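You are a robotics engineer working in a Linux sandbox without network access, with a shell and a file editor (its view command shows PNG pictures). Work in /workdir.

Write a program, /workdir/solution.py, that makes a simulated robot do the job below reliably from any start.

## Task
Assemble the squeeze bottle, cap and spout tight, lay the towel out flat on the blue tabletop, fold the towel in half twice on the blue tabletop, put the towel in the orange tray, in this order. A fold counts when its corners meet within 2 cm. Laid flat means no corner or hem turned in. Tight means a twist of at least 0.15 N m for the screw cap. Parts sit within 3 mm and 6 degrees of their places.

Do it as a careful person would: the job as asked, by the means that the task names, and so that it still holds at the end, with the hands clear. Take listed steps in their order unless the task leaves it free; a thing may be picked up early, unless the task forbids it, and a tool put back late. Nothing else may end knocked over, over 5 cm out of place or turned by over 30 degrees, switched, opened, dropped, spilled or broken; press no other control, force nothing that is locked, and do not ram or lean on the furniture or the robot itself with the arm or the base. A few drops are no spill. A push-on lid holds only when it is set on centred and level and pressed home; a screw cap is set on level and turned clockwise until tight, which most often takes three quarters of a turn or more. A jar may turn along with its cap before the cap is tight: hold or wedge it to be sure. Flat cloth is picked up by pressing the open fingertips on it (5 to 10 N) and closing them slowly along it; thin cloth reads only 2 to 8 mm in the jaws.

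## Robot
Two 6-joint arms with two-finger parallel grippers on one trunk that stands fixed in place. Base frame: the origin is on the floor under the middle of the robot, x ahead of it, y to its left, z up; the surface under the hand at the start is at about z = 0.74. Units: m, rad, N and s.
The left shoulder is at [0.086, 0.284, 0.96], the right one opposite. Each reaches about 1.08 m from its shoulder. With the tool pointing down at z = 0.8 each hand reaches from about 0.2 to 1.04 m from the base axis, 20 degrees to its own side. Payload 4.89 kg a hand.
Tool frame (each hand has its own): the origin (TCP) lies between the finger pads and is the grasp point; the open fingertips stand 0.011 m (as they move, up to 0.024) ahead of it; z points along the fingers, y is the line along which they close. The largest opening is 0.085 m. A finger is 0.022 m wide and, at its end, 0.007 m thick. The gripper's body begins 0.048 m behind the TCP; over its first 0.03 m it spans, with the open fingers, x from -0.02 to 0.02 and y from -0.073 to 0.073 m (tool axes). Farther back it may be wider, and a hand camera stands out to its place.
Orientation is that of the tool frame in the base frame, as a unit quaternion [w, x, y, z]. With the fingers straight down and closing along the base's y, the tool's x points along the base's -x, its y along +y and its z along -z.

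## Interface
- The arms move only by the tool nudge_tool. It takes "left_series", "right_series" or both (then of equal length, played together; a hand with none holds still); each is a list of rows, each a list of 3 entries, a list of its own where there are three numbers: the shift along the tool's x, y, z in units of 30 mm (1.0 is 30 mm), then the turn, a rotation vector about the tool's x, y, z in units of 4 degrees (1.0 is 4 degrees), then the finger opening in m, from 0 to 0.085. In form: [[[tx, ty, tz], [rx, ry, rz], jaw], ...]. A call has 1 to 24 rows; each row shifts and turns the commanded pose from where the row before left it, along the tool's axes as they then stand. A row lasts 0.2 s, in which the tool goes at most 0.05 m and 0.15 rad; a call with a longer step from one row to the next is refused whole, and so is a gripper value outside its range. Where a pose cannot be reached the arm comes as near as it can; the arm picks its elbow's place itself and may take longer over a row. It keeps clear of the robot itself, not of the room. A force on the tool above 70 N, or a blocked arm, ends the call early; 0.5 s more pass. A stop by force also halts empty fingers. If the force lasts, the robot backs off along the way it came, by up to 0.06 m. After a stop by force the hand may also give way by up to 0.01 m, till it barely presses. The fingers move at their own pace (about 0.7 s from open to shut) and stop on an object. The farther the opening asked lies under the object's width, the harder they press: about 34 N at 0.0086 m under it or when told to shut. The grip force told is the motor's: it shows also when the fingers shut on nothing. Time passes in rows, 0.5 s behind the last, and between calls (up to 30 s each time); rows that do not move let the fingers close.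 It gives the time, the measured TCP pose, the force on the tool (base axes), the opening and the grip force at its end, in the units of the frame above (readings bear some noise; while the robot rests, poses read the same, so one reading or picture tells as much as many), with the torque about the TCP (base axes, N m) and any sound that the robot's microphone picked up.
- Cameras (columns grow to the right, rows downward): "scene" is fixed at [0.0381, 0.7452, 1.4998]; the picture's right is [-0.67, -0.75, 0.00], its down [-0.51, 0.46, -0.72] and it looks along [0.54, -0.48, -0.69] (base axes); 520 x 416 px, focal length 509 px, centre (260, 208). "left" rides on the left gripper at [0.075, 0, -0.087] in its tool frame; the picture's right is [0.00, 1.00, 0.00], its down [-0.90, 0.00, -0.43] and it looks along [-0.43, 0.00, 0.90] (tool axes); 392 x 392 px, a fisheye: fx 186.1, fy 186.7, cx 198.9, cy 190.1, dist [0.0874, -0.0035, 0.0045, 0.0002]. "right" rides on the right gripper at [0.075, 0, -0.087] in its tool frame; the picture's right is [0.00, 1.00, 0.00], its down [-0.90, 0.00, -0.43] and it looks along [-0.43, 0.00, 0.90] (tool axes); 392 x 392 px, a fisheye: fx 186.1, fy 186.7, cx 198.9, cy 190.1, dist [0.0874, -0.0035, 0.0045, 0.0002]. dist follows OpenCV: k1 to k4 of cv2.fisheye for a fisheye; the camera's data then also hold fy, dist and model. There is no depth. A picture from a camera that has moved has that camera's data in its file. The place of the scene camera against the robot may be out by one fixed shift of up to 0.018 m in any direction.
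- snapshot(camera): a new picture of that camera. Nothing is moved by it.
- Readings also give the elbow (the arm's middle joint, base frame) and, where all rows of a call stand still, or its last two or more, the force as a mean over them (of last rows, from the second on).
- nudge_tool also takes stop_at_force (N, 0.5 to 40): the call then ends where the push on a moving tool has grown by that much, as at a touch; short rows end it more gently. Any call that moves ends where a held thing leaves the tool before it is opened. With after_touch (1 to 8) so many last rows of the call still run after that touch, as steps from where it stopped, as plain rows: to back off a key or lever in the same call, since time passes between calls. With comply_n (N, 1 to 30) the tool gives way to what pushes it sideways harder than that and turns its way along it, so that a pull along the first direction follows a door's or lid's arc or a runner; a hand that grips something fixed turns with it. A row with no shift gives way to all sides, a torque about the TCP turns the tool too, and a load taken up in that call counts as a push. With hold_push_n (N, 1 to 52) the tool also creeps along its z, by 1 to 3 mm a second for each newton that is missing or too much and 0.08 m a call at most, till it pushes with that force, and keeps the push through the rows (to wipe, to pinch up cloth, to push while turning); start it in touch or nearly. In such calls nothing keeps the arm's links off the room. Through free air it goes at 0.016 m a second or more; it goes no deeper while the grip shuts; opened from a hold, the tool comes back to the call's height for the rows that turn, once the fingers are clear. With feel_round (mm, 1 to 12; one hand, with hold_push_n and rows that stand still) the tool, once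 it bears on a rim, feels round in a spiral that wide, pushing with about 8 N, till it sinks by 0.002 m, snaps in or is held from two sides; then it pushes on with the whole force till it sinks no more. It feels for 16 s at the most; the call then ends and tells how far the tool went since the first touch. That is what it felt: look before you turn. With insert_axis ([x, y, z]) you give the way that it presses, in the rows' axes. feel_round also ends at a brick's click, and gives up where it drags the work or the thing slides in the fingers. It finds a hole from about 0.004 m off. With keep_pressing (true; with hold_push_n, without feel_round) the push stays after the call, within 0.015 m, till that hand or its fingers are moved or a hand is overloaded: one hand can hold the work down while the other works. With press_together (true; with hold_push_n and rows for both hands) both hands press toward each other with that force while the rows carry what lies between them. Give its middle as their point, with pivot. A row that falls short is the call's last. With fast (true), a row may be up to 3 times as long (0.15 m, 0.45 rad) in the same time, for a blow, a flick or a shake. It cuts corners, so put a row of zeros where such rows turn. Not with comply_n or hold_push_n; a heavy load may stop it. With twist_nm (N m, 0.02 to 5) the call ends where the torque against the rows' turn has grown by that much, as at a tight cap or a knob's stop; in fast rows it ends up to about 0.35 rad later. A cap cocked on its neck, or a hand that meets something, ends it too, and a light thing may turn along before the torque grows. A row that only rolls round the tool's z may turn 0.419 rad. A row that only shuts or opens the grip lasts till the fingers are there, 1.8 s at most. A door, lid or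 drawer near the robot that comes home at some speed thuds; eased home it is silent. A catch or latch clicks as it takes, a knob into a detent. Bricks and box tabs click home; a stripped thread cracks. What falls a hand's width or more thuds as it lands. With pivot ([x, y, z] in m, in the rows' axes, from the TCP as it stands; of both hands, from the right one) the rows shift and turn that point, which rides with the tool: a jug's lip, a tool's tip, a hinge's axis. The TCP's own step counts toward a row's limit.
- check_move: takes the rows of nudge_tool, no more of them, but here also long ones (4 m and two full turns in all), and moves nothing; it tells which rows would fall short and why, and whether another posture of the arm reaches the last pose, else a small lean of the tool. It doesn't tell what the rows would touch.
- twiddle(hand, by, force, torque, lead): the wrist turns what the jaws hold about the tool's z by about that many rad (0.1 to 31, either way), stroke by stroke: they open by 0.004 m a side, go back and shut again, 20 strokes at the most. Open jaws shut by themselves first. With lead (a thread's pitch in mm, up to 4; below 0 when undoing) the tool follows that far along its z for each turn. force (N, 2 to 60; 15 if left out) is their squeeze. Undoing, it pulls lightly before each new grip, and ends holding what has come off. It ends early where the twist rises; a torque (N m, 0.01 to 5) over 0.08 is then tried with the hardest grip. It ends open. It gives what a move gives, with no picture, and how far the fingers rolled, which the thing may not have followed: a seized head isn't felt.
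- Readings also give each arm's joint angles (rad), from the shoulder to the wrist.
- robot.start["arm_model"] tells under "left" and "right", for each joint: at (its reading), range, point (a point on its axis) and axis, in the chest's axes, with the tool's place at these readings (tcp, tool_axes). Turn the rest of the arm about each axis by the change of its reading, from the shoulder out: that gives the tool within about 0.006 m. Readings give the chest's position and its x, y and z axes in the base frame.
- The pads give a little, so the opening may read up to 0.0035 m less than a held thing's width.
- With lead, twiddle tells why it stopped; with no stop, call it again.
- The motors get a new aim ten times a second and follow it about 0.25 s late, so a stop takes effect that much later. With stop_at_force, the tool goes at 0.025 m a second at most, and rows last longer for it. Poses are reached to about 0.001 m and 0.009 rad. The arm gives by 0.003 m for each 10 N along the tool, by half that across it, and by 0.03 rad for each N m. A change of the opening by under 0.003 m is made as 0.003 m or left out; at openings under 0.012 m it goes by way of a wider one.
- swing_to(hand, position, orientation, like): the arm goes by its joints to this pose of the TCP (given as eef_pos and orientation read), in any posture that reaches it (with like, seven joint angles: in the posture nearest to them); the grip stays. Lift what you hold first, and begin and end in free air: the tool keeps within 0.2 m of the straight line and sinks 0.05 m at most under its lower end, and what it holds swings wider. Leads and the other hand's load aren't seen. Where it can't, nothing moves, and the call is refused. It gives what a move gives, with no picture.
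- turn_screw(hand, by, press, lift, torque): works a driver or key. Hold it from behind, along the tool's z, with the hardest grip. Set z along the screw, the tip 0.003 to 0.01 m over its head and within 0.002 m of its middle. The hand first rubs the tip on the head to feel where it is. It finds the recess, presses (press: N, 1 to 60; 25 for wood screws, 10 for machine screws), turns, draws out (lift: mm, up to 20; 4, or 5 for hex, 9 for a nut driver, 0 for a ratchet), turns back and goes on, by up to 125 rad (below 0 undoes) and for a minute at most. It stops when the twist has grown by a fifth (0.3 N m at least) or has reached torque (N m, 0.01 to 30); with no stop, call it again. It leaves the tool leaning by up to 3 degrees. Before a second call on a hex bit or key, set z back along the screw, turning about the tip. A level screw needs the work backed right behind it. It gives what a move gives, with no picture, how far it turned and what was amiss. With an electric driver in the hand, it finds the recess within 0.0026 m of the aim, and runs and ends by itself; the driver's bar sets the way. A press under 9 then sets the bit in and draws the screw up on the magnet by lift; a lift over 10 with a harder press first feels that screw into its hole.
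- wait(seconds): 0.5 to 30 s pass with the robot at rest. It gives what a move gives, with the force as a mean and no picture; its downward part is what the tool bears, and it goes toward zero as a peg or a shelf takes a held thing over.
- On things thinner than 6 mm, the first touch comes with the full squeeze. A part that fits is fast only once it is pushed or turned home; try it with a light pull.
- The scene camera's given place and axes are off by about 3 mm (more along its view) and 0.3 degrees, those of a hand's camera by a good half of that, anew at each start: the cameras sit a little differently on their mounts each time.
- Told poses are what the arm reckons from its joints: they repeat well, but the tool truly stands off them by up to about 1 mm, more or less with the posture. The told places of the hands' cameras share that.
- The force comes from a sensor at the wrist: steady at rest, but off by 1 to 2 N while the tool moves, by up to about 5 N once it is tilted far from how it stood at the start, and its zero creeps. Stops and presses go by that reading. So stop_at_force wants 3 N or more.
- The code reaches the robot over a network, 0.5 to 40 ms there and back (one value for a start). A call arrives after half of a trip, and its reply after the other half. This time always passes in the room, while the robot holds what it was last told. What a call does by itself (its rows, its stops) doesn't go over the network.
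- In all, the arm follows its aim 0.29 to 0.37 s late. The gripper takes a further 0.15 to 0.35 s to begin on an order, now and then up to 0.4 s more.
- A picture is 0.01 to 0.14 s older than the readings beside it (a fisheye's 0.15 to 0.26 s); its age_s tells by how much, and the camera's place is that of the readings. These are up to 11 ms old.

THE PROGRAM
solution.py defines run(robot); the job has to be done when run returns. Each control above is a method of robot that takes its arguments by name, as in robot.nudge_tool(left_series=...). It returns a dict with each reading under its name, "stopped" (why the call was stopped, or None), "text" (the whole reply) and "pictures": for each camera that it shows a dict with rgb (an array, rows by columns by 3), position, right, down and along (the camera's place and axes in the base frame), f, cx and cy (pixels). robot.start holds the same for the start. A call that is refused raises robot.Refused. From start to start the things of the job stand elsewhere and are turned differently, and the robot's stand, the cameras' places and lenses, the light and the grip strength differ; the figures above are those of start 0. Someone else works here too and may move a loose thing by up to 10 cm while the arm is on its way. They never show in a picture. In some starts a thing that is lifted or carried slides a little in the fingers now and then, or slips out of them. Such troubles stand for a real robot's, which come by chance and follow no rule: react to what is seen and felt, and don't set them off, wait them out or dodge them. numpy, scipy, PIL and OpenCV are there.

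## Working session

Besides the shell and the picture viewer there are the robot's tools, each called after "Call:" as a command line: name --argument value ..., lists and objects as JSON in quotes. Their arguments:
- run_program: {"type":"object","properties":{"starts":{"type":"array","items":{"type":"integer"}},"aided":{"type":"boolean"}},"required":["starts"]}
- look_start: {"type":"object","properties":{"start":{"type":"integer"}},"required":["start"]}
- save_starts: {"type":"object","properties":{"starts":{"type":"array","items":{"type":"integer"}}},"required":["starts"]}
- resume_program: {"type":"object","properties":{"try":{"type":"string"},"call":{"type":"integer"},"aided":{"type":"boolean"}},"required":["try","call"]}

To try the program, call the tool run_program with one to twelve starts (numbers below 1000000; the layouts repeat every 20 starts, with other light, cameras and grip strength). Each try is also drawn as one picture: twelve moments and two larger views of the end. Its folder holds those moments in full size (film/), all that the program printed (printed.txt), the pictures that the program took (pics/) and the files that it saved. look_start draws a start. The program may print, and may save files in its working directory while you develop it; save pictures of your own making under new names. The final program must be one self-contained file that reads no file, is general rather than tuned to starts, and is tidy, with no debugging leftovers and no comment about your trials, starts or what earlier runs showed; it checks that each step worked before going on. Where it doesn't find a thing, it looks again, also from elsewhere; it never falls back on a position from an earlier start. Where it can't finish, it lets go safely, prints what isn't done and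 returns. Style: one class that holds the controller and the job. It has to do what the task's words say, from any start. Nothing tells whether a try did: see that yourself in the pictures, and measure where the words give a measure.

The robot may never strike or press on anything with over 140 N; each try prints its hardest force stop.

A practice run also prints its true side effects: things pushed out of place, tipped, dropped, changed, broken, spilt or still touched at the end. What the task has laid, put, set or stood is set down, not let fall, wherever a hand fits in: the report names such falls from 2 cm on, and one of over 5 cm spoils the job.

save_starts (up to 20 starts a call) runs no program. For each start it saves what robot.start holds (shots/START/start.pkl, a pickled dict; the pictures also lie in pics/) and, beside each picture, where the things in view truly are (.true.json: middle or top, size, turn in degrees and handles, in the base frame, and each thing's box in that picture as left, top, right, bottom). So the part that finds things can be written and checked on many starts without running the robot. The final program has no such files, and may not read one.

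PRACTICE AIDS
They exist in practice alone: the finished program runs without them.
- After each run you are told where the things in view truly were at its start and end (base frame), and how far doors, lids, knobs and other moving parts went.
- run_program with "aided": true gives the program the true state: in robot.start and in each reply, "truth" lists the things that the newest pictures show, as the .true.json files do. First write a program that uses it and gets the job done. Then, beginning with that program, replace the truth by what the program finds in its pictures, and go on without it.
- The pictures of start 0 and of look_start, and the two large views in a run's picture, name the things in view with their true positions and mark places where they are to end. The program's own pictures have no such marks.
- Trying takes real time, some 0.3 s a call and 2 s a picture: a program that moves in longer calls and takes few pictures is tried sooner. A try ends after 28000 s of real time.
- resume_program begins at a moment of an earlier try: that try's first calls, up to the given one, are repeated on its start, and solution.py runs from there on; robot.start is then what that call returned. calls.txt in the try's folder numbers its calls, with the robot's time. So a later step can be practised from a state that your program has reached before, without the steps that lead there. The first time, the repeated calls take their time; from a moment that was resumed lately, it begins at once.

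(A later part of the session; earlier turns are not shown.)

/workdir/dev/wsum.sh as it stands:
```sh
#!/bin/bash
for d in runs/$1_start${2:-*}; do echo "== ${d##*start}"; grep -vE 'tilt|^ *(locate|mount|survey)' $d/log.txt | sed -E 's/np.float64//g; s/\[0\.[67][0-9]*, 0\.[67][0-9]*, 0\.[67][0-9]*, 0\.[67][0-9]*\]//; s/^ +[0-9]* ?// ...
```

Call:
run_program --starts '[320,321,322,328,333,338]' --aided true

```text
start 320: the program ran to its end; ended at 365 s after 122 calls; force stops 0; side effects: none; picture: runs/057_start320/film.png
truly, at the start (base frame, m): squeeze bottle middle [0.739, 0.541, 0.804], turned -37.0 degrees; dip tube middle [0.734, 0.434, 0.806], turned -59.0 degrees; screw cap middle [0.469, 0.439, 0.752], turned -122.0 degrees; spout middle [0.759, 0.385, 0.806], turned -59.0 degrees; towel middle [0.65, 0.091, 0.76], its own corners [[0.599, 0.023, 0.741], [0.655, -0.021, 0.743], [0.639, 0.209, 0.741], [0.576, 0.231, 0.741]], 28% lying open; blue tabletop top [0.72, 0.05, 0.74], turned 90.0 degrees; tray top [0.61, -0.315, 0.744], turned -90.0 degrees; dip tube holder middle [0.747, 0.413, 0.765], turned -59.0 degrees; orange tray middle [0.61, -0.315, 0.757], turned -90.0 degrees
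truly, at the end (base frame, m): squeeze bottle middle [0.739, 0.541, 0.804], turned -37.0 degrees; dip tube middle [0.734, 0.434, 0.806], turned -59.0 degrees; screw cap middle [0.469, 0.439, 0.752], turned -122.0 degrees; spout middle [0.759, 0.385, 0.806], turned -59.0 degrees; towel middle [0.463, 0.037, 0.735], its own corners [[0.613, -0.181, 0.743], [0.337, -0.156, 0.7], [0.353, 0.252, 0.685], [0.615, 0.252, 0.741]], 84% lying open; blue tabletop top [0.72, 0.05, 0.74], turned 90.0 degrees; tray top [0.61, -0.315, 0.744], turned -90.0 degrees; orange tray middle [0.61, -0.315, 0.757], turned -90.0 degrees; squeeze bottle leaflet middle [0.947, 0.279, 0.873], turned -86.0 degrees

start 321: the program ran to its end; ended at 379 s after 126 calls; force stops 0; side effects: none; picture: runs/057_start321/film.png
truly, at the start (base frame, m): squeeze bottle middle [0.709, 0.279, 0.804], turned -47.0 degrees; dip tube middle [0.813, 0.19, 0.806], turned -91.0 degrees; screw cap middle [0.541, 0.322, 0.752], turned -48.0 degrees; spout middle [0.808, 0.135, 0.806], turned -91.0 degrees; towel middle [0.66, -0.019, 0.758], its own corners [[0.591, -0.079, 0.741], [0.664, -0.137, 0.741], [0.642, 0.078, 0.741], [0.619, 0.098, 0.741]], 26% lying open; blue tabletop top [0.77, -0.05, 0.74], turned 90.0 degrees; tray top [0.66, -0.415, 0.744], turned -90.0 degrees; dip tube holder middle [0.813, 0.166, 0.765], turned -91.0 degrees; squeeze bottle leaflet middle [0.984, 0.247, 0.873], turned -93.0 degrees
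truly, at the end (base frame, m): squeeze bottle middle [0.709, 0.279, 0.804], turned -47.0 degrees; dip tube middle [0.813, 0.189, 0.806], turned -91.0 degrees; screw cap middle [0.541, 0.322, 0.752], turned -48.0 degrees; spout middle [0.81, 0.135, 0.806], turned -79.0 degrees; towel middle [0.512, -0.061, 0.734], its own corners [[0.664, -0.278, 0.743], [0.391, -0.272, 0.683], [0.4, 0.155, 0.678], [0.663, 0.153, 0.741]], 85% lying open; blue tabletop top [0.77, -0.05, 0.74], turned 90.0 degrees; tray top [0.66, -0.415, 0.744], turned -90.0 degrees; dip tube holder middle [0.813, 0.166, 0.765], turned -91.0 degrees; orange tray middle [0.66, -0.415, 0.757], turned -90.0 degrees

start 322: the program ran to its end; ended at 299 s after 108 calls; force stops 0; side effects: none; picture: runs/057_start322/film.png
truly, at the start (base frame, m): squeeze bottle middle [0.644, 0.335, 0.804], turned -56.0 degrees; dip tube middle [0.761, 0.293, 0.806], turned -125.0 degrees; screw cap middle [0.47, 0.34, 0.752], turned -121.0 degrees; spout middle [0.727, 0.251, 0.806], turned -125.0 degrees; towel middle [0.616, 0.037, 0.759], its own corners [[0.534, 0.012, 0.741], [0.553, -0.058, 0.752], [0.684, 0.139, 0.741], [0.577, 0.173, 0.741]], 29% lying open; blue tabletop top [0.72, 0.0, 0.74], turned 90.0 degrees; tray top [0.61, -0.365, 0.744], turned -90.0 degrees; dip tube holder middle [0.747, 0.273, 0.765], turned -125.0 degrees; orange tray middle [0.61, -0.365, 0.757], turned -90.0 degrees; lens tissues carton middle [0.84, 0.59, 0.757], turned -93.0 degrees; squeeze bottle leaflet middle [0.941, 0.162, 0.873], turned -89.0 degrees
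truly, at the end (base frame, m): squeeze bottle middle [0.644, 0.335, 0.804], turned -56.0 degrees; dip tube middle [0.761, 0.293, 0.806], turned -125.0 degrees; screw cap middle [0.47, 0.34, 0.752], turned -121.0 degrees; spout middle [0.727, 0.251, 0.806], turned -125.0 degrees; towel middle [0.539, -0.057, 0.747], its own corners [[0.526, -0.088, 0.741], [0.608, -0.092, 0.741], [0.673, 0.092, 0.741], [0.373, 0.077, 0.741]], 53% lying open; blue tabletop top [0.72, 0.0, 0.74], turned 90.0 degrees; tray top [0.61, -0.365, 0.744], turned -90.0 degrees; dip tube holder middle [0.747, 0.273, 0.765], turned -125.0 degrees; squeeze bottle leaflet middle [0.941, 0.162, 0.873], turned -89.0 degrees; orange tray middle [0.61, -0.365, 0.757], turned -90.0 degrees

start 328: the program ran to its end; ended at 338 s after 127 calls; force stops 0; side effects: none; picture: runs/057_start328/film.png
truly, at the start (base frame, m): squeeze bottle middle [0.769, 0.507, 0.804], turned -169.0 degrees; dip tube middle [0.853, 0.354, 0.806], turned -82.0 degrees; screw cap middle [0.878, 0.471, 0.752], turned 98.0 degrees; spout middle [0.856, 0.299, 0.806], turned -82.0 degrees; towel middle [0.715, 0.13, 0.758], its own corners [[0.654, 0.076, 0.741], [0.708, 0.01, 0.742], [0.744, 0.239, 0.741], [0.645, 0.209, 0.741]], 27% lying open; blue tabletop top [0.77, 0.05, 0.74], turned 90.0 degrees; tray top [0.66, -0.315, 0.744], turned -90.0 degrees; orange tray middle [0.66, -0.315, 0.757], turned -90.0 degrees
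truly, at the end (base frame, m): squeeze bottle middle [0.769, 0.507, 0.804], turned -169.0 degrees; dip tube middle [0.853, 0.354, 0.806], turned -82.0 degrees; screw cap middle [0.878, 0.471, 0.752], turned 98.0 degrees; spout middle [0.856, 0.299, 0.806], turned -82.0 degrees; towel middle [0.648, -0.312, 0.748], its own corners [[0.546, -0.234, 0.75], [0.547, -0.235, 0.748], [0.546, -0.234, 0.747], [0.547, -0.237, 0.745]], 26% lying open; blue tabletop top [0.77, 0.05, 0.74], turned 90.0 degrees; tray top [0.66, -0.315, 0.744], turned -90.0 degrees; orange tray middle [0.66, -0.315, 0.757], turned -90.0 degrees; stoppers carton middle [0.92, -0.4, 0.767], turned -84.0 degrees; washed medium beaker middle [1.028, -0.3, 0.787], turned -77.0 degrees; ph strips carton middle [0.89, -0.55, 0.755], turned -87.0 degrees; washed large beaker middle [1.04, -0.41, 0.796], turned -66.0 degrees; washed medium beaker middle [1.04, -0.21, 0.787], turned -88.0 degrees; washed small beaker middle [1.028, -0.12, 0.776], turned -99.0 degrees; bottle labels carton middle [1.03, -0.56, 0.785], turned -90.0 degrees

start 333: the program ran to its end; ended at 506 s after 168 calls; force stops 0; side effects: none; picture: runs/057_start333/film.png
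truly, at the start (base frame, m): squeeze bottle middle [0.606, 0.296, 0.804], turned 128.0 degrees; dip tube middle [0.806, 0.298, 0.806], turned -103.0 degrees; screw cap middle [0.717, 0.259, 0.752], turned 17.0 degrees; spout middle [0.79, 0.246, 0.806], turned -103.0 degrees; towel middle [0.679, 0.034, 0.758], its own corners [[0.578, 0.003, 0.741], [0.64, -0.066, 0.741], [0.734, 0.152, 0.741], [0.671, 0.176, 0.741]], 26% lying open; blue tabletop top [0.77, -0.05, 0.74], turned 90.0 degrees; tray top [0.66, -0.415, 0.744], turned -90.0 degrees; dip tube holder middle [0.8, 0.275, 0.765], turned -103.0 degrees
truly, at the end (base frame, m): squeeze bottle middle [0.606, 0.296, 0.804], turned 128.0 degrees; dip tube middle [0.806, 0.298, 0.806], turned -103.0 degrees; screw cap middle [0.717, 0.259, 0.752], turned 17.0 degrees; spout middle [0.79, 0.246, 0.806], turned -103.0 degrees; towel middle [0.596, -0.119, 0.748], its own corners [[0.619, -0.14, 0.741], [0.669, -0.152, 0.758], [0.426, 0.038, 0.741], [0.724, 0.041, 0.75]], 55% lying open; blue tabletop top [0.77, -0.05, 0.74], turned 90.0 degrees; tray top [0.66, -0.415, 0.744], turned -90.0 degrees; dip tube holder middle [0.8, 0.275, 0.765], turned -103.0 degrees; squeeze bottle leaflet middle [0.985, 0.183, 0.873], turned -96.0 degrees; orange tray middle [0.66, -0.415, 0.757], turned -90.0 degrees

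start 338: the program ran to its end; ended at 416 s after 144 calls; force stops 0; side effects: none; picture: runs/057_start338/film.png
truly, at the start (base frame, m): squeeze bottle middle [0.613, 0.221, 0.804], turned -1.0 degrees; dip tube middle [0.803, 0.286, 0.806], turned -84.0 degrees; screw cap middle [0.551, 0.282, 0.752], turned 87.0 degrees; spout middle [0.805, 0.232, 0.806], turned -84.0 degrees; towel middle [0.66, -0.02, 0.758], its own corners [[0.575, -0.059, 0.741], [0.616, -0.124, 0.741], [0.677, 0.09, 0.741], [0.625, 0.116, 0.741]], 28% lying open; blue tabletop top [0.77, -0.05, 0.74], turned 90.0 degrees; tray top [0.66, -0.415, 0.744], turned -90.0 degrees; orange tray middle [0.66, -0.415, 0.757], turned -90.0 degrees; dip tube holder middle [0.805, 0.262, 0.765], turned -84.0 degrees
truly, at the end (base frame, m): squeeze bottle middle [0.665, 0.23, 0.768], turned -84.0 degrees; dip tube middle [0.803, 0.286, 0.806], turned -84.0 degrees; screw cap middle [0.551, 0.282, 0.752], turned 87.0 degrees; spout middle [0.805, 0.232, 0.806], turned -84.0 degrees; towel middle [0.575, -0.014, 0.747], its own corners [[0.526, 0.042, 0.756], [0.393, -0.026, 0.721], [0.453, -0.171, 0.742], [0.75, -0.153, 0.741]], 58% lying open; blue tabletop top [0.77, -0.05, 0.74], turned 90.0 degrees; tray top [0.66, -0.415, 0.744], turned -90.0 degrees; squeeze bottle leaflet middle [0.973, 0.144, 0.873], turned -89.0 degrees; dip tube holder middle [0.805, 0.262, 0.765], turned -84.0 degrees; orange tray middle [0.66, -0.415, 0.757], turned -90.0 degrees
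```

```bash
cd /workdir && sh dev/wsum.sh 057 2>&1 | cut -c1-220 | head -150
```

```text
== 320
see 2 t 2 0.28 0.804 [71,67] ;-;h-1 F;p[.24,.39];s0.014
16 t 52 0.78 0.772 ;-;h1 F;p[.24,.24];slack .47
29 t 100 0.9 0.761 ;-;h-1 T;p[.24,.15];slack -.37
44 t 136 0.86 0.753 ;-;h1 T;p[.24,.39];slack -.61
57 t 175 0.91 0.768 ;-;h-1 T;p[.24,.15];slack -.34
72 t 216 0.88 0.746 ;-;h1 T;p[.24,.27];slack -.44
85 t 250 0.84 0.746 ;-;slide
94 t 271 1.0 0.75 ;-;h1 T;p[.21,.27];slack -.09
107 t 314 0.93 0.763 ;-;h-1 T;p[0.0,.27];p[.27,.27];slack -.37
121 t 364 0.84 0.745 ;EXC <run_path>.Stop: cap ;

== 321
see 2 t 3 0.26 0.809 [93,30] ;-;h-1 F;p[.24,.4];s0.070
14 t 50 0.72 0.793 ;-;h1 F;p[.24,.24];s0.067
29 t 94 0.72 0.768 ;-;h-1 F;p[0.0,.28];p[.32,.24];mishap stopped in row 3 (left hand): the held thing left the tool; the commanded pose is now the mea
44 t 146 0.35 0.78 [93] ;-;h-1 F;p[.28,.2];s0.077
58 t 187 0.62 0.77 ;-;h1 F;p[.2,.24];s0.011
73 t 242 0.9 0.767 ;-;h-1 T;p[.24,.24];slack -.04
87 t 288 0.84 0.751 ;-;slide
98 t 311 1.0 0.748 ;-;iron
110 t 338 1.0 0.748 ;-;h1 T;p[.24,.24];slack -.5
125 t 379 0.85 0.751 ;EXC <run_path>.Stop: cap ;

== 322
see 2 t 2 0.29 0.804 [73] ;-;h-1 F;p[.73,.19];s0.040
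15 t 46 0.81 0.769 ;-;h1 T;p[.24,.24];slack -.08
28 t 92 0.89 0.769 ;-;h-1 T;p[.24,.24];slack -.03
41 t 126 0.85 0.745 ;-;slide
52 t 148 1.0 0.744 ;-;iron
64 t 174 1.0 0.744 ;folds 0 0.3208 0.448 0.9798 0.0105;p[.24,.24]
78 t 211 0.52 0.747 [3,3] ;folds 1 0.1643 0.449 0.9675 0.0105;p[.35,.65]
93 t 261 0.3 0.768 [98,97,3,13,86,84];-;h-1 F;p[.24,.32];s0.108
107 t 299 0.53 0.767 [82] ;EXC <run_path>.Stop: cap ;

== 328
see 2 t 2 0.27 0.804 [85] 
4 t 4 0.27 0.804 [85] ;-;h-1 F;p[.2,.55];s0.062
16 t 46 0.75 0.774 ;-;h1 F;p[.24,.2];slack .76
29 t 88 0.94 0.763 ;-;iron
41 t 114 0.98 0.752 ;-;h-1 T;p[.24,.2];slack .03
54 t 148 0.83 0.746 ;-;slide
63 t 168 1.0 0.756 ;-;iron
75 t 195 1.0 0.751 ;folds 0 0.3201 0.4425 0.9795 .87;p[.33,.35]
89 t 237 0.52 0.754 [1,14] ;folds 1 0.1636 0.4468 0.9668 .98;p[.73,.35]
105 t 285 0.26 0.759 [2,5,4,6,5,2];folds 2 0.2268 0.1643 0.9794 .95;scooped .44;lifted .4
126 t 337 0.26 0.764 [2,3,2,6,4,4];EXC <run_path>.Stop: cap ;

== 333
see 2 t 2 0.26 0.8 [93,67] 
4 t 4 0.26 0.8 [93,67] ;-;h-1 F;p[0.0,.24];p[.15,.24];s0.023
19 t 58 0.73 0.774 ;-;h1 F;p[.24,.15];s0.042
32 t 96 0.86 0.76 ;-;h-1 F;p[.24,.2];s0.015
44 t 136 0.82 0.769 ;-;h1 F right;p[.24,.24];s0.067
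57 t 178 0.71 0.771 ;-;h-1 F;p[.24,.43];slack .86
69 t 225 0.92 0.763 ;-;iron
81 t 252 0.94 0.757 ;-;h1 T;p[.24,.24];slack -.08
94 t 297 0.85 0.752 ;-;slide
105 t 320 1.0 0.753 ;-;iron
121 t 351 1.0 0.751 ;folds 0 0.327 0.4501 0.9697 0.0114;p[.24,.41]
135 t 399 0.52 0.749 [6,6] ;folds 1 0.1659 0.4525 0.9704 .79;p[.36,.28];p[.36,.32]
153 t 464 0.3 0.762 [32,38,8,47,77,84];-;h-1 F;p[.2,.24];s0.107
167 t 505 0.55 0.771 [54] ;EXC <run_path>.Stop: cap ;

== 338
see 2 t 2 0.28 0.807 [77,58] ;-;h-1 F;p[0.0,.13];p[0.0,.13];p[0.0,.13];mishap the towel is not in the fingers
13 t 38 0.35 0.79 [97,71] ;-;h-1 F;p[.07,.83];p[.26,.79];s0.017
26 t 90 0.75 0.773 ;-;h1 T;p[.23,.23];slack .11
41 t 143 0.93 0.77 ;-;iron
55 t 172 0.95 0.765 ;-;h-1 T;p[.23,.2];slack -.31
70 t 215 0.84 0.745 ;-;slide
79 t 235 0.84 0.745 ;-;slide
88 t 256 1.0 0.744 ;-;iron
100 t 284 1.0 0.744 ;folds 0 0.3237 0.4471 0.9807 .91;p[.26,.23]
112 t 323 0.52 0.748 [3,2] ;folds 1 0.166 0.4521 0.963 0.0101;p[.33,.36]
127 t 373 0.27 0.774 [23,28,7,13,14,18];-;h1 F;p[.2,.23];s0.104
143 t 416 0.58 0.773 ;EXC <run_path>.Stop: cap ;
```

```bash
cd /workdir && python3 dev/tcorner.py 057 2>&1 | cut -c1-200 | head -120; wc -l src/*.py
```

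```text
322 64 NR1 FR1 FL1 NL1 | 1 FR-NR[-1,2,-2] NL-FL[2,-1,2] | N 93 g98 FL[-21,36,4] NL[21,-36,3] FR[-22,38,1] NR[24,-50,1] | 
328 75 NR1 FR1 FL1 NL11 | 1 FR-NR[-1,0,-1] NL-FL[1,-5,13] | 2 105 g6 | 
333 121 FR3 NR1 NL3 FL9 | 1 NR-FR[1,4,5] FL-NL[-2,-3,-5] | N 153 g84 FR[-9,12,8] NL[9,-20,2] NR[9,-12,1] FL[-25,56,1] | 
338 100 NR2 FR1 FL1 NL1 | 1 FR-NR[-2,1,-2] NL-FL[-1,-1,1] | N 127 g28 NL[6,-2,8] FL[-6,10,3] FR[-6,2,1] NR[12,-12,1] | 
  542 src/a_head.py
  143 src/b_motion.py
  143 src/c_survey.py
  365 src/d_bottle.py
  343 src/e_towel.py
   28 src/f_run.py
 1564 total
```

```bash
cd /workdir && cat src/e_towel.py src/f_run.py
```

```text
    # ---- seeing the towel ----

    def look_down(self, centre):
        """A picture from high above a place, taken with the nearer hand while the other is parked."""
        hand, other = ("right", "left") if centre[1] < self.lane() + 0.15 else ("left", "right")
        self.rise(TABLE + 0.17)
        self.move({hand: (within_reach(hand, at(centre, TABLE + 0.28) + [0.075, 0, 0]), down(), OPEN), other: self.parked(other)}, rest=1)
        return self.picture(hand)

    def see_towel(self, centre):
        """The towel's shape as seen from above a place, or None if it isn't near there."""
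        view = plan_view(self.look_down(centre), centre, 0.40, 0.001)
        depth = view.xy[..., 0] - self.edge
        pale = view.seen & (depth > 0.003) & (depth < 0.45) & (view.warm > 0.19) & (view.green < 0.5) & ~grown(view.orange, 4)
        tray = behind(view, self.places["tray"])
        pale &= ~tray | hull(opened(tray & pale & (view.warm < 0.6) & (view.light > 0), 5))
        if "holder" in self.places:
            pale &= ~behind(view, self.places["holder"])
        mask = filled(blob(opened(pale, 4), opened(view.red, 5) & ~grown(view.orange, 15)))
        return measure_towel(view, mask) if mask.sum() > 5000 else None

    def find_towel(self, expected):
        """See the towel from above its middle, wherever it lies."""
        for centre in (expected, self.in_lane(0.18), self.places["tray"].middle, self.in_lane(0.18) + 0.3 * LEFT):
            towel = self.see_towel(centre)
            if towel is not None and (abs(towel.middle - centre) > [0.13, 0.1]).any():
                towel = self.see_towel(towel.middle)
            if towel is not None:
                return towel
        raise Lost("the towel is not in sight")

    def folds_in(self, towel):
        """0 for a towel that lies flat, 1 and 2 for one that is neatly folded so often, else None."""
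        c = towel.corners
        if towel.fill < 0.93 or towel.blunt > 0.02 or towel.rim[:, 0].min() < self.edge + 0.012:
            return None
        if self.ironed and towel.depth > TOWEL_SHORT - 0.006 and hem_lies_out(towel, -1) and hem_lies_out(towel, 1):
            return 0
        if abs(towel.depth - TOWEL_SHORT / 2 - 0.005) < 0.008 and hem_lies_out(towel, -1) and hems_meet(towel, c[-1, 1], c[-1, -1]):
            return 1
        if abs(towel.depth - TOWEL_LONG / 2 - 0.009) < 0.009 and abs(towel.breadth - TOWEL_SHORT / 2 - 0.007) < 0.008 and towel.blunt < 0.015:
            return 2 if any(hems_meet(towel, c[s, s], c[-s, s]) for s in (-1, 1)) and not ridged(towel) else None
        return None

    def note(self, *a):
        pass

    # ---- handling cloth ----

    def pair(self, middle, left, half, height, pitch=0.0):
        """A station with the hands side by side along left, shutting across it, the fingertips at that height.

        The cameras stand outward, hands that are close together lean apart, and pitch swings the fingertips back.
        """
        lean, yaw = np.clip(2.3 * (0.12 - half), 0.0, 0.25), np.clip(heading(-across(left)), -1.55, 1.55)
        axes = {h: leaned(leaned(down(yaw - SIDE[h] * np.pi / 2), -SIDE[h] * left, lean), across(left), pitch) for h in HANDS}
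        return {h: (at(middle + SIDE[h] * half * left, TABLE + height) - TIPS * r[:, 2], r) for h, r in axes.items()}

    def between(self, right, left):
        """A station with the fingertips on the table at two spots."""
        return self.pair((left + right) / 2, unit(left - right), norm(left - right) / 2, 0.0)

    def in_lane(self, depth):
        return np.array([self.edge + depth, self.lane()])

    def half_span(self):
        tips = [self.pos(h) + TIPS * self.axes(h)[:, 2] for h in HANDS]
        return norm(tips[0] - tips[1]) / 2

    def hover(self, station, opening):
        self.move({h: (at(p, max(self.pos(h)[2], TABLE + 0.1)), r, opening) for h, (p, r) in station.items()},
                  {h: (p + 0.025 * UP,) for h, (p, r) in station.items()}, rest=1, within=0.002)

    def bear_down(self, hands):
        self.play({h: [[[0, 0, 0], [0, 0, 0], 0.0]] * 4 for h in hands}, hold_push_n=4)

    def press(self, station, opening):
        """Bring the fingertips down on the cloth at a station that has them on the table."""
        self.hover(station, opening)
        self.move({h: (p + 0.004 * UP, r) for h, (p, r) in station.items()}, step=0.005, stop_at_force=5)

    def pinch(self, station, opening, push, least=0.001):
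        """Press the open fingers on the cloth and shut them along it: narrow and light for the top layer, wide for two.

        A hand that catches too little smooths it back and tries harder.
        """
        self.press(station, opening)
        hands, jaws = list(station), [opening] * 5
        for harder in (0, 4, 8):
            jaws += [*np.arange(jaws[-1], 0.001, -0.005), 0, 0, 0]
            for part in (jaws[:-16], jaws[-16:]) if len(jaws) > 24 else (jaws,):
                self.play({h: [[[0, 0, 0], [0, 0, 0], float(w)] for w in part] for h in hands}, hold_push_n=push + harder)
            self.note("pinched", [self.width(h) for h in station])
            hands = [h for h in station if self.width(h) < least]
            if not hands:
                return
            opening += 0.005
            jaws = [*np.arange(0.015, opening, 0.005), opening, opening, opening]
        raise Failed("the towel is not in the fingers")

    def scoop(self, hand, spot, inward):
        """Pin all layers at a spot with one finger, and sweep their edge against it with the other, which is tilted down to the table."""
        opening, axes = 0.042, leaned(down(heading(across(inward))), inward, 0.17)
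        self.press({hand: (at(spot - inward * opening / 2, TABLE + 0.002) - TIPS * axes[:, 2], axes)}, opening)
        sense = np.sign(axes[:2, 1] @ inward)
        gaps = [*[opening] * 4, *np.repeat(np.arange(opening, 0.0115, -0.005), 2), 0.005, 0.005, 0.005]
        self.play({hand: [[[0, float(sense * (old - new) / 2 / 0.03), 0], [0, 0, 0], float(new if new > 0.01 else 0.0)]
                          for old, new in zip([opening] + gaps, gaps)]}, hold_push_n=8)
        self.note("scooped", self.width(hand))
        self.go(hand, self.pos(hand) + 0.02 * UP + at(0.01 * inward, 0), step=0.01, rest=2)
        self.note("lifted", self.width(hand))
        self.expect_cloth([hand], 0.0035)

    def wipe(self, station, ways):
        """Press shut fingertips on the cloth at a station and draw it along the table, each hand by its way."""
        self.press(station, 0.0)
        self.bear_down(station)
        count = int(np.clip(max(map(norm, ways.values())) / 0.006, 1, 24))
        self.play({h: [[(self.axes(h).T @ at(ways[h], 0) / count / 0.03).tolist(), [0, 0, 0], 0.0]] * count for h in station}, hold_push_n=4)
        self.move({h: (self.pos(h) + 0.05 * UP,) for h in station}, step=0.02)

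    def expect_cloth(self, hands, least=0.001):
        if any(self.width(h) < least for h in hands):
            raise Failed("the towel is not in the fingers")

    def let_go(self, hands, outward, opening=0.045):
        """Open the fingers away from the cloth's body and lift them off."""
        start = {h: self.pos(h) for h in hands}
        self.move(*[{h: (start[h] + at(outward, 0) * w / 2, None, w) for h in hands} for w in (0.014, 0.024, 0.034, opening)], rest=3, within=1)
        self.move({h: (self.pos(h) + 0.08 * UP,) for h in hands}, step=0.02, within=1)

    def part_hands(self):
        """Draw hands that are close together apart, as far as they come."""
        way = (self.pos("left") - self.pos("right"))[:2]
        if norm(way) < 0.2:
            step = at(0.02 * unit(unit(way) + LEFT), 0.01)
            self.play({h: self.rows(h, [(self.pos(h) + k * step * [SIDE[h], SIDE[h], 1], self.axes(h), self.jaw[h]) for k in (1, 2, 3)]) for h in HANDS})

    def lay(self, half, path, step=0.014):
        """Lay down what hangs from both hands along a path of (depth, aside, height, pitch) in the lane."""
        stations = [self.pair(self.in_lane(depth) + aside * LEFT, LEFT, half, height, pitch) for depth, aside, height, pitch in path]
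        self.move(stations[0], step=0.025, rest=4)
        self.expect_cloth(HANDS)
        self.move(*stations[1:], step=step)
        self.let_go(HANDS, (np.sign(path[-1][0] - path[0][0]), 0), 0.03 if path[-1][3] else 0.045)

    def set_down(self):
        """Put whatever cloth is held up down in the lane and open the hands."""
        holding = [h for h in HANDS if 0.001 < self.width(h) < 0.02 and self.pos(h)[2] > TABLE + 0.06]
        idle = [h for h in HANDS if h not in holding]
        if any(self.width(h) < 0.025 for h in idle):
            self.move({h: (None, None, max(0.05, self.jaw[h])) for h in idle}, rest=1, within=1)
        if not holding:
            self.part_hands()
        self.rise(TABLE + 0.17, idle)
        if len(holding) == 2:
            half = self.half_span()
            self.move(self.pair(self.in_lane(0.10), LEFT, half, 0.2), self.pair(self.in_lane(0.28), LEFT, half, 0.012), step=0.02)
        elif holding:
            hand, side = holding[0], SIDE[holding[0]] * LEFT
            self.move({idle[0]: self.parked(idle[0]), hand: (within_reach(hand, at(self.pos(hand), TABLE + 0.33)),)}, step=0.03)
            self.move({hand: (at(self.in_lane(0.2) - 0.08 * side, TABLE + 0.33), down(heading(-side)))},
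                      {hand: (at(self.in_lane(0.2) + 0.19 * side, TABLE + TIPS + 0.012),)}, step=0.02)
        if holding:
            self.let_go(holding, (0, 0))

    # ---- laying the towel out ----

    def spread(self, towel):
        """One step toward a towel that lies flat in the lane."""
        in_tray = inside(self.places["tray"], towel.view.xy[towel.mask]).mean()
        far = max(towel.corners[1, s][0] for s in (-1, 1)) - self.edge
        unfolded = towel.depth > TOWEL_SHORT - 0.006 and towel.breadth > TOWEL_LONG - 0.003 and towel.fill > 0.93 and towel.blunt < 0.022
        if unfolded and not self.ironed and towel.rim[:, 0].min() > self.edge + 0.008:
            return self.iron(towel)
        self.ironed = False
        if in_tray > 0.03 or abs(towel.rim[:, 1] - self.lane()).max() > 0.34:
            return self.fetch(towel)
        if hem_lies_out(towel, 1) and towel.spread > 0.72 and far < TOWEL_SHORT - 0.015:
            return self.slide(towel)
        end, loose = -self.held_end, None
        pieces = stripe_pieces(towel, self.edge) if self.misses < 2 else []
        whole = sorted((p for p in pieces if p.length > TOWEL_LONG - 0.016), key=lambda p: p.end != end)
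        if whole or (pieces and (pieces[0].steep or self.slack < -0.015)):
            piece = (whole or pieces)[0]
            end, station = piece.end, self.between(piece.right, piece.left)
        else:
            loose = self.doubled if self.short_passes > 1 else None
            station = self.choose_spots(towel, end, loose)
        if station is None:
            return self.fetch(towel)
        self.note("hang", end, bool(whole), loose)
        half = self.hang(station, 0.35 if loose else 0.30)
        self.slack, self.passes = TOWEL_LONG / 2 - INSET - half, self.passes + 1
        self.note("slack", self.slack)
        if loose:
            self.last_loose, self.short_passes = loose, 0
            path = sideways_path(end, SIDE[loose], self.slack)
        else:
            self.short_passes = self.short_passes + 1 if self.slack > 0.012 and towel.spread > 0.6 else 0
            self.doubled = max(HANDS, key=lambda h: self.width(h) - 0.003 * (h == self.last_loose) - 0.0002 * SIDE[h])
            end *= -1 if self.passes % 7 == 6 else 1
            path = hem_path(end, overhang=bool(whole) and towel.spread > 0.75)
        self.held_end = end
        self.lay(min(half, TOWEL_LONG / 2 - INSET + 0.005), path, step=0.02)

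    def fetch(self, towel):
        """Bring a towel that lies astray into the lane with one hand."""
        inmost = cv2.distanceTransform(towel.mask.astype(np.uint8), cv2.DIST_L2, 5) * towel.view.cell
        points = towel.view.xy[inmost >= min(0.03, inmost.max())]
        spot = points[np.linalg.norm(points - self.in_lane(0.2), axis=1).argmin()]
        hand = "left" if spot[1] > self.lane() else "right"
        self.move({h: self.parked(h) for h in HANDS})
        self.pinch({hand: (at(spot, TABLE + TIPS), down())}, 0.035, 3)
        self.shift(hand, 0.1 * UP)
        self.set_down()

    def choose_spots(self, towel, end, loose):
        """A station on two spots toward the near (-1) or far (1) end, clear of the corners and well inside the loose side."""
        view = towel.view
        usable = view.xy[..., 0] > self.edge + 0.04
        stripes, body = towel.stripes & ~grown(~view.red, 9), ~grown(~towel.mask, 51 + 10 * ((self.passes + self.misses) % 3))
        for area, ahead in ((stripes, end), (body, end), (body, 0), (towel.mask, 0))[self.misses % 4 > 1:]:
            points = view.xy[area & usable]
            if not len(points):
                continue
            ways = {"right": (ahead, -0.8 - 0.4 * np.sin(2.0 * (self.passes + self.misses))), "left": (0.6 * ahead, 1.0)}
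            ends = {h: farthest(points, ways[h]) for h in HANDS}
            span = norm(ends["left"] - ends["right"])
            insets = {h: np.clip(span - 0.22, 0.025, 0.11) if h == loose else np.clip((span - 0.14) / 2, 0.005, 0.025) for h in HANDS}
            points = points[np.all([np.linalg.norm(points - ends[h], axis=1) > insets[h] for h in HANDS], axis=0)]
            if not len(points):
                continue
            spots = {h: farthest(points, ways[h], 0.01) for h in HANDS}
            apart = spots["left"] - spots["right"]
            if apart[1] < 0.115:
                continue
            station = self.between(spots["right"], spots["left"])
            for h in HANDS if area is stripes else ():
                along = fit_line(view.xy[towel.stripes & (np.linalg.norm(view.xy - spots[h], axis=-1) < 0.028)])[1]
                limit = min(0.8, 6 * (norm(apart) - 0.115))
                twist = np.clip(wrap(2 * (heading(along) - heading(apart))) / 2, -limit, limit)
                station[h] = station[h][0], turned(UP, twist) @ station[h][1]
            return station
        return None

    def hang(self, station, height):
        """Lift the towel by two spots and pull them taut. Half the distance between them."""
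        self.misses += 1
        self.pinch(station, 0.035, 3)
        self.misses = 0
        middle = self.in_lane(0.2)
        self.move({h: (self.pos(h) + 0.05 * UP,) for h in HANDS}, self.pair(middle, LEFT, self.half_span() - 0.005, height), step=0.03, rest=1)
        self.move(self.pair(middle, LEFT, TOWEL_LONG / 2 + 0.01, height), step=0.003, stop_at_force=3)
        return self.half_span() - 0.002

    def slide(self, towel):
        """Press shut fingers on the far corners and draw the towel away from the edge, which unrolls what trails."""
        c = towel.corners
        along = unit(c[1, 1] - c[1, -1])
        station = self.between(*[c[1, s] + 0.03 * across(along) - s * 0.016 * along for s in (-1, 1)])
        half = norm(station["left"][0] - station["right"][0]) / 2 + 0.002
        goal = self.pair(self.in_lane(TOWEL_SHORT + 0.008), LEFT, half, 0.0)
        self.note("slide")
        self.wipe(station, {h: (goal[h][0] - station[h][0])[:2] for h in HANDS})

    def iron(self, towel):
        """Sweep shut fingertips out over each corner and press it flat."""
        self.ironed = True
        self.note("iron")
        for end in (1, -1):
            inner, *sweep = [self.pair(towel.middle + end * (TOWEL_SHORT / 2 - inset) * towel.far, towel.left, TOWEL_LONG / 2 - inset, height)
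                             for inset, height in ((0.042, 0.0), (0.042, 0.005), (0.008, 0.005))]
            self.hover(inner, 0.0)
            self.move(*sweep, step=0.006)
            self.bear_down(HANDS)
            self.rise(TABLE + 0.1)

    # ---- folding and stowing ----

    def fold_lengthwise(self, towel):
        """Lift the towel along its middle so that the halves hang together, and lay them down."""
        c = towel.corners
        right, left = ((c[-1, s] + c[1, s]) / 2 for s in (-1, 1))
        middle, along, half = (left + right) / 2, unit(left - right), norm(left - right) / 2 - 0.012
        self.passes = 0
        self.pinch(self.pair(middle, along, half, 0.0), 0.04, 7)
        length = TOWEL_SHORT / 2 - 0.018
        self.move(self.pair(middle, along, half, length + 0.03), step=0.015)
        self.lay(half + 0.001, draping_path(0.22, length))

    def fold_across(self, towel):
        """Lift the strip across its middle, turn it a quarter in the air and lay it down."""
        half, length, sense = 0.059, TOWEL_LONG / 2 - 0.022, 1 if self.lane() < 0.01 else -1
        middle = np.mean(list(towel.corners.values()), axis=0) + 0.004 * towel.far
        lines = [toward(np.pi / 2 + a) for a in np.linspace(heading(towel.far) - sense * np.pi / 2, 0.0, 7)]
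        self.move(self.pair(middle, LEFT, 0.2, 0.15), self.pair(middle, lines[0], 0.1, 0.12))
        self.pinch(self.pair(middle, lines[0], half, 0.0), 0.048, 9, least=0.003)
        self.move(*[self.pair(p, line, half, length + 0.04) for p, line in zip(np.linspace(middle, self.in_lane(0.04), 7), lines)], step=0.015, turn=0.08)
        self.lay(half, draping_path(0.24, length))
        self.move(self.pair(self.in_lane(0.2), LEFT, 0.12, 0.15))

    def put_in_tray(self, towel):
        """Take the folded towel by the middle of its last crease and draw it over the table's edge and the rim into the tray."""
        self.locate_tray()
        hand, tray, c = "right", self.places["tray"], towel.corners
        inward = across(unit(c[1, 1] - c[1, -1]))
        aside = np.copysign(0.008, (towel.view.xy[towel.stripes].mean(0) - towel.middle) @ towel.left)
        spot = (c[1, 1] + c[1, -1]) / 2 + 0.028 * inward + aside * towel.left
        self.scoop(hand, spot, inward)
        axes = down(heading(across(-tray.axis)))
        edge = min(-0.18, (self.edge - tray.middle[0]) / tray.axis[0])
        path = [(edge - 0.07, 0.25, 0), (edge - 0.07, 0.08, 0.3), (edge + 0.02, 0.045, 0.2), (-0.175, 0.085, 0.1), (-0.13, 0.085, 0),
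                (-0.07, 0.05, 0), (0.054, 0.04, 0), (0.077, 0.018, 0)]
        poses = [(at(tray.middle + along * tray.axis + aside * across(tray.axis), TABLE + height), leaned(axes, -tray.axis, pitch)) for along, height, pitch in path]
        stations = [{hand: (tips - TIPS * r[:, 2], r)} for tips, r in poses]
        self.go(hand, at(spot + 0.10 * inward, TABLE + TIPS + 0.185), step=0.018)
        self.move({hand: (at(spot + 0.12 * inward, TABLE + TIPS + 0.25),)}, stations[0], step=0.012, rest=3)
        self.expect_cloth([hand])
        self.move(*stations[1:], step=0.012)
        self.let_go([hand], tray.axis, 0.04)
        self.locate_tray()

    def do_towel(self):
        """Look, take the step that the towel is ready for, and look again; start over where a fold is not neat."""
        reached, expected = None, self.in_lane(0.22)
        for _ in range(140):
            try:
                self.set_down()
                towel = self.find_towel(expected)
                folds, expected = self.folds_in(towel), self.in_lane(0.18)
                reached = None if folds and (reached is None or folds > reached + 1) else folds
                self.note("folds", reached, towel.depth, towel.breadth, towel.fill, towel.blunt)
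                self.done[1:] = [reached is not None, reached == 2, reached == 2 and bool(inside(self.places["tray"], towel.rim).all())]
                if all(self.done[1:]):
                    return
                {None: self.spread, 0: self.fold_lengthwise, 1: self.fold_across, 2: self.put_in_tray}[reached](towel)
                if reached == 2:
                    expected = self.places["tray"].middle
            except Failed as error:
                self.note("mishap", error)
        raise Failed("the towel does not come right")


    # ---- the whole job ----

    def run(self):
        steps = ("assembling the bottle", "laying the towel out", "folding the towel", "putting the towel in the tray")
        try:
            self.survey()
            if self.places["tray"] is None:
                self.locate_tray()
            self.do_bottle()
            self.do_towel()
        except (Failed, Lost) as error:
            print("Stopped:", error)
        try:
            if self.done[0]:
                self.set_down()
            else:
                self.clear_hands()
            self.rise(TABLE + 0.30)
        except Failed as error:
            print("Could not withdraw:", error)
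        missing = [step for step, done in zip(steps, self.done) if not done]
        print("Not done: " + ", ".join(missing) if missing else "The job is done.")


def run(robot):
    Job(robot).run()
```

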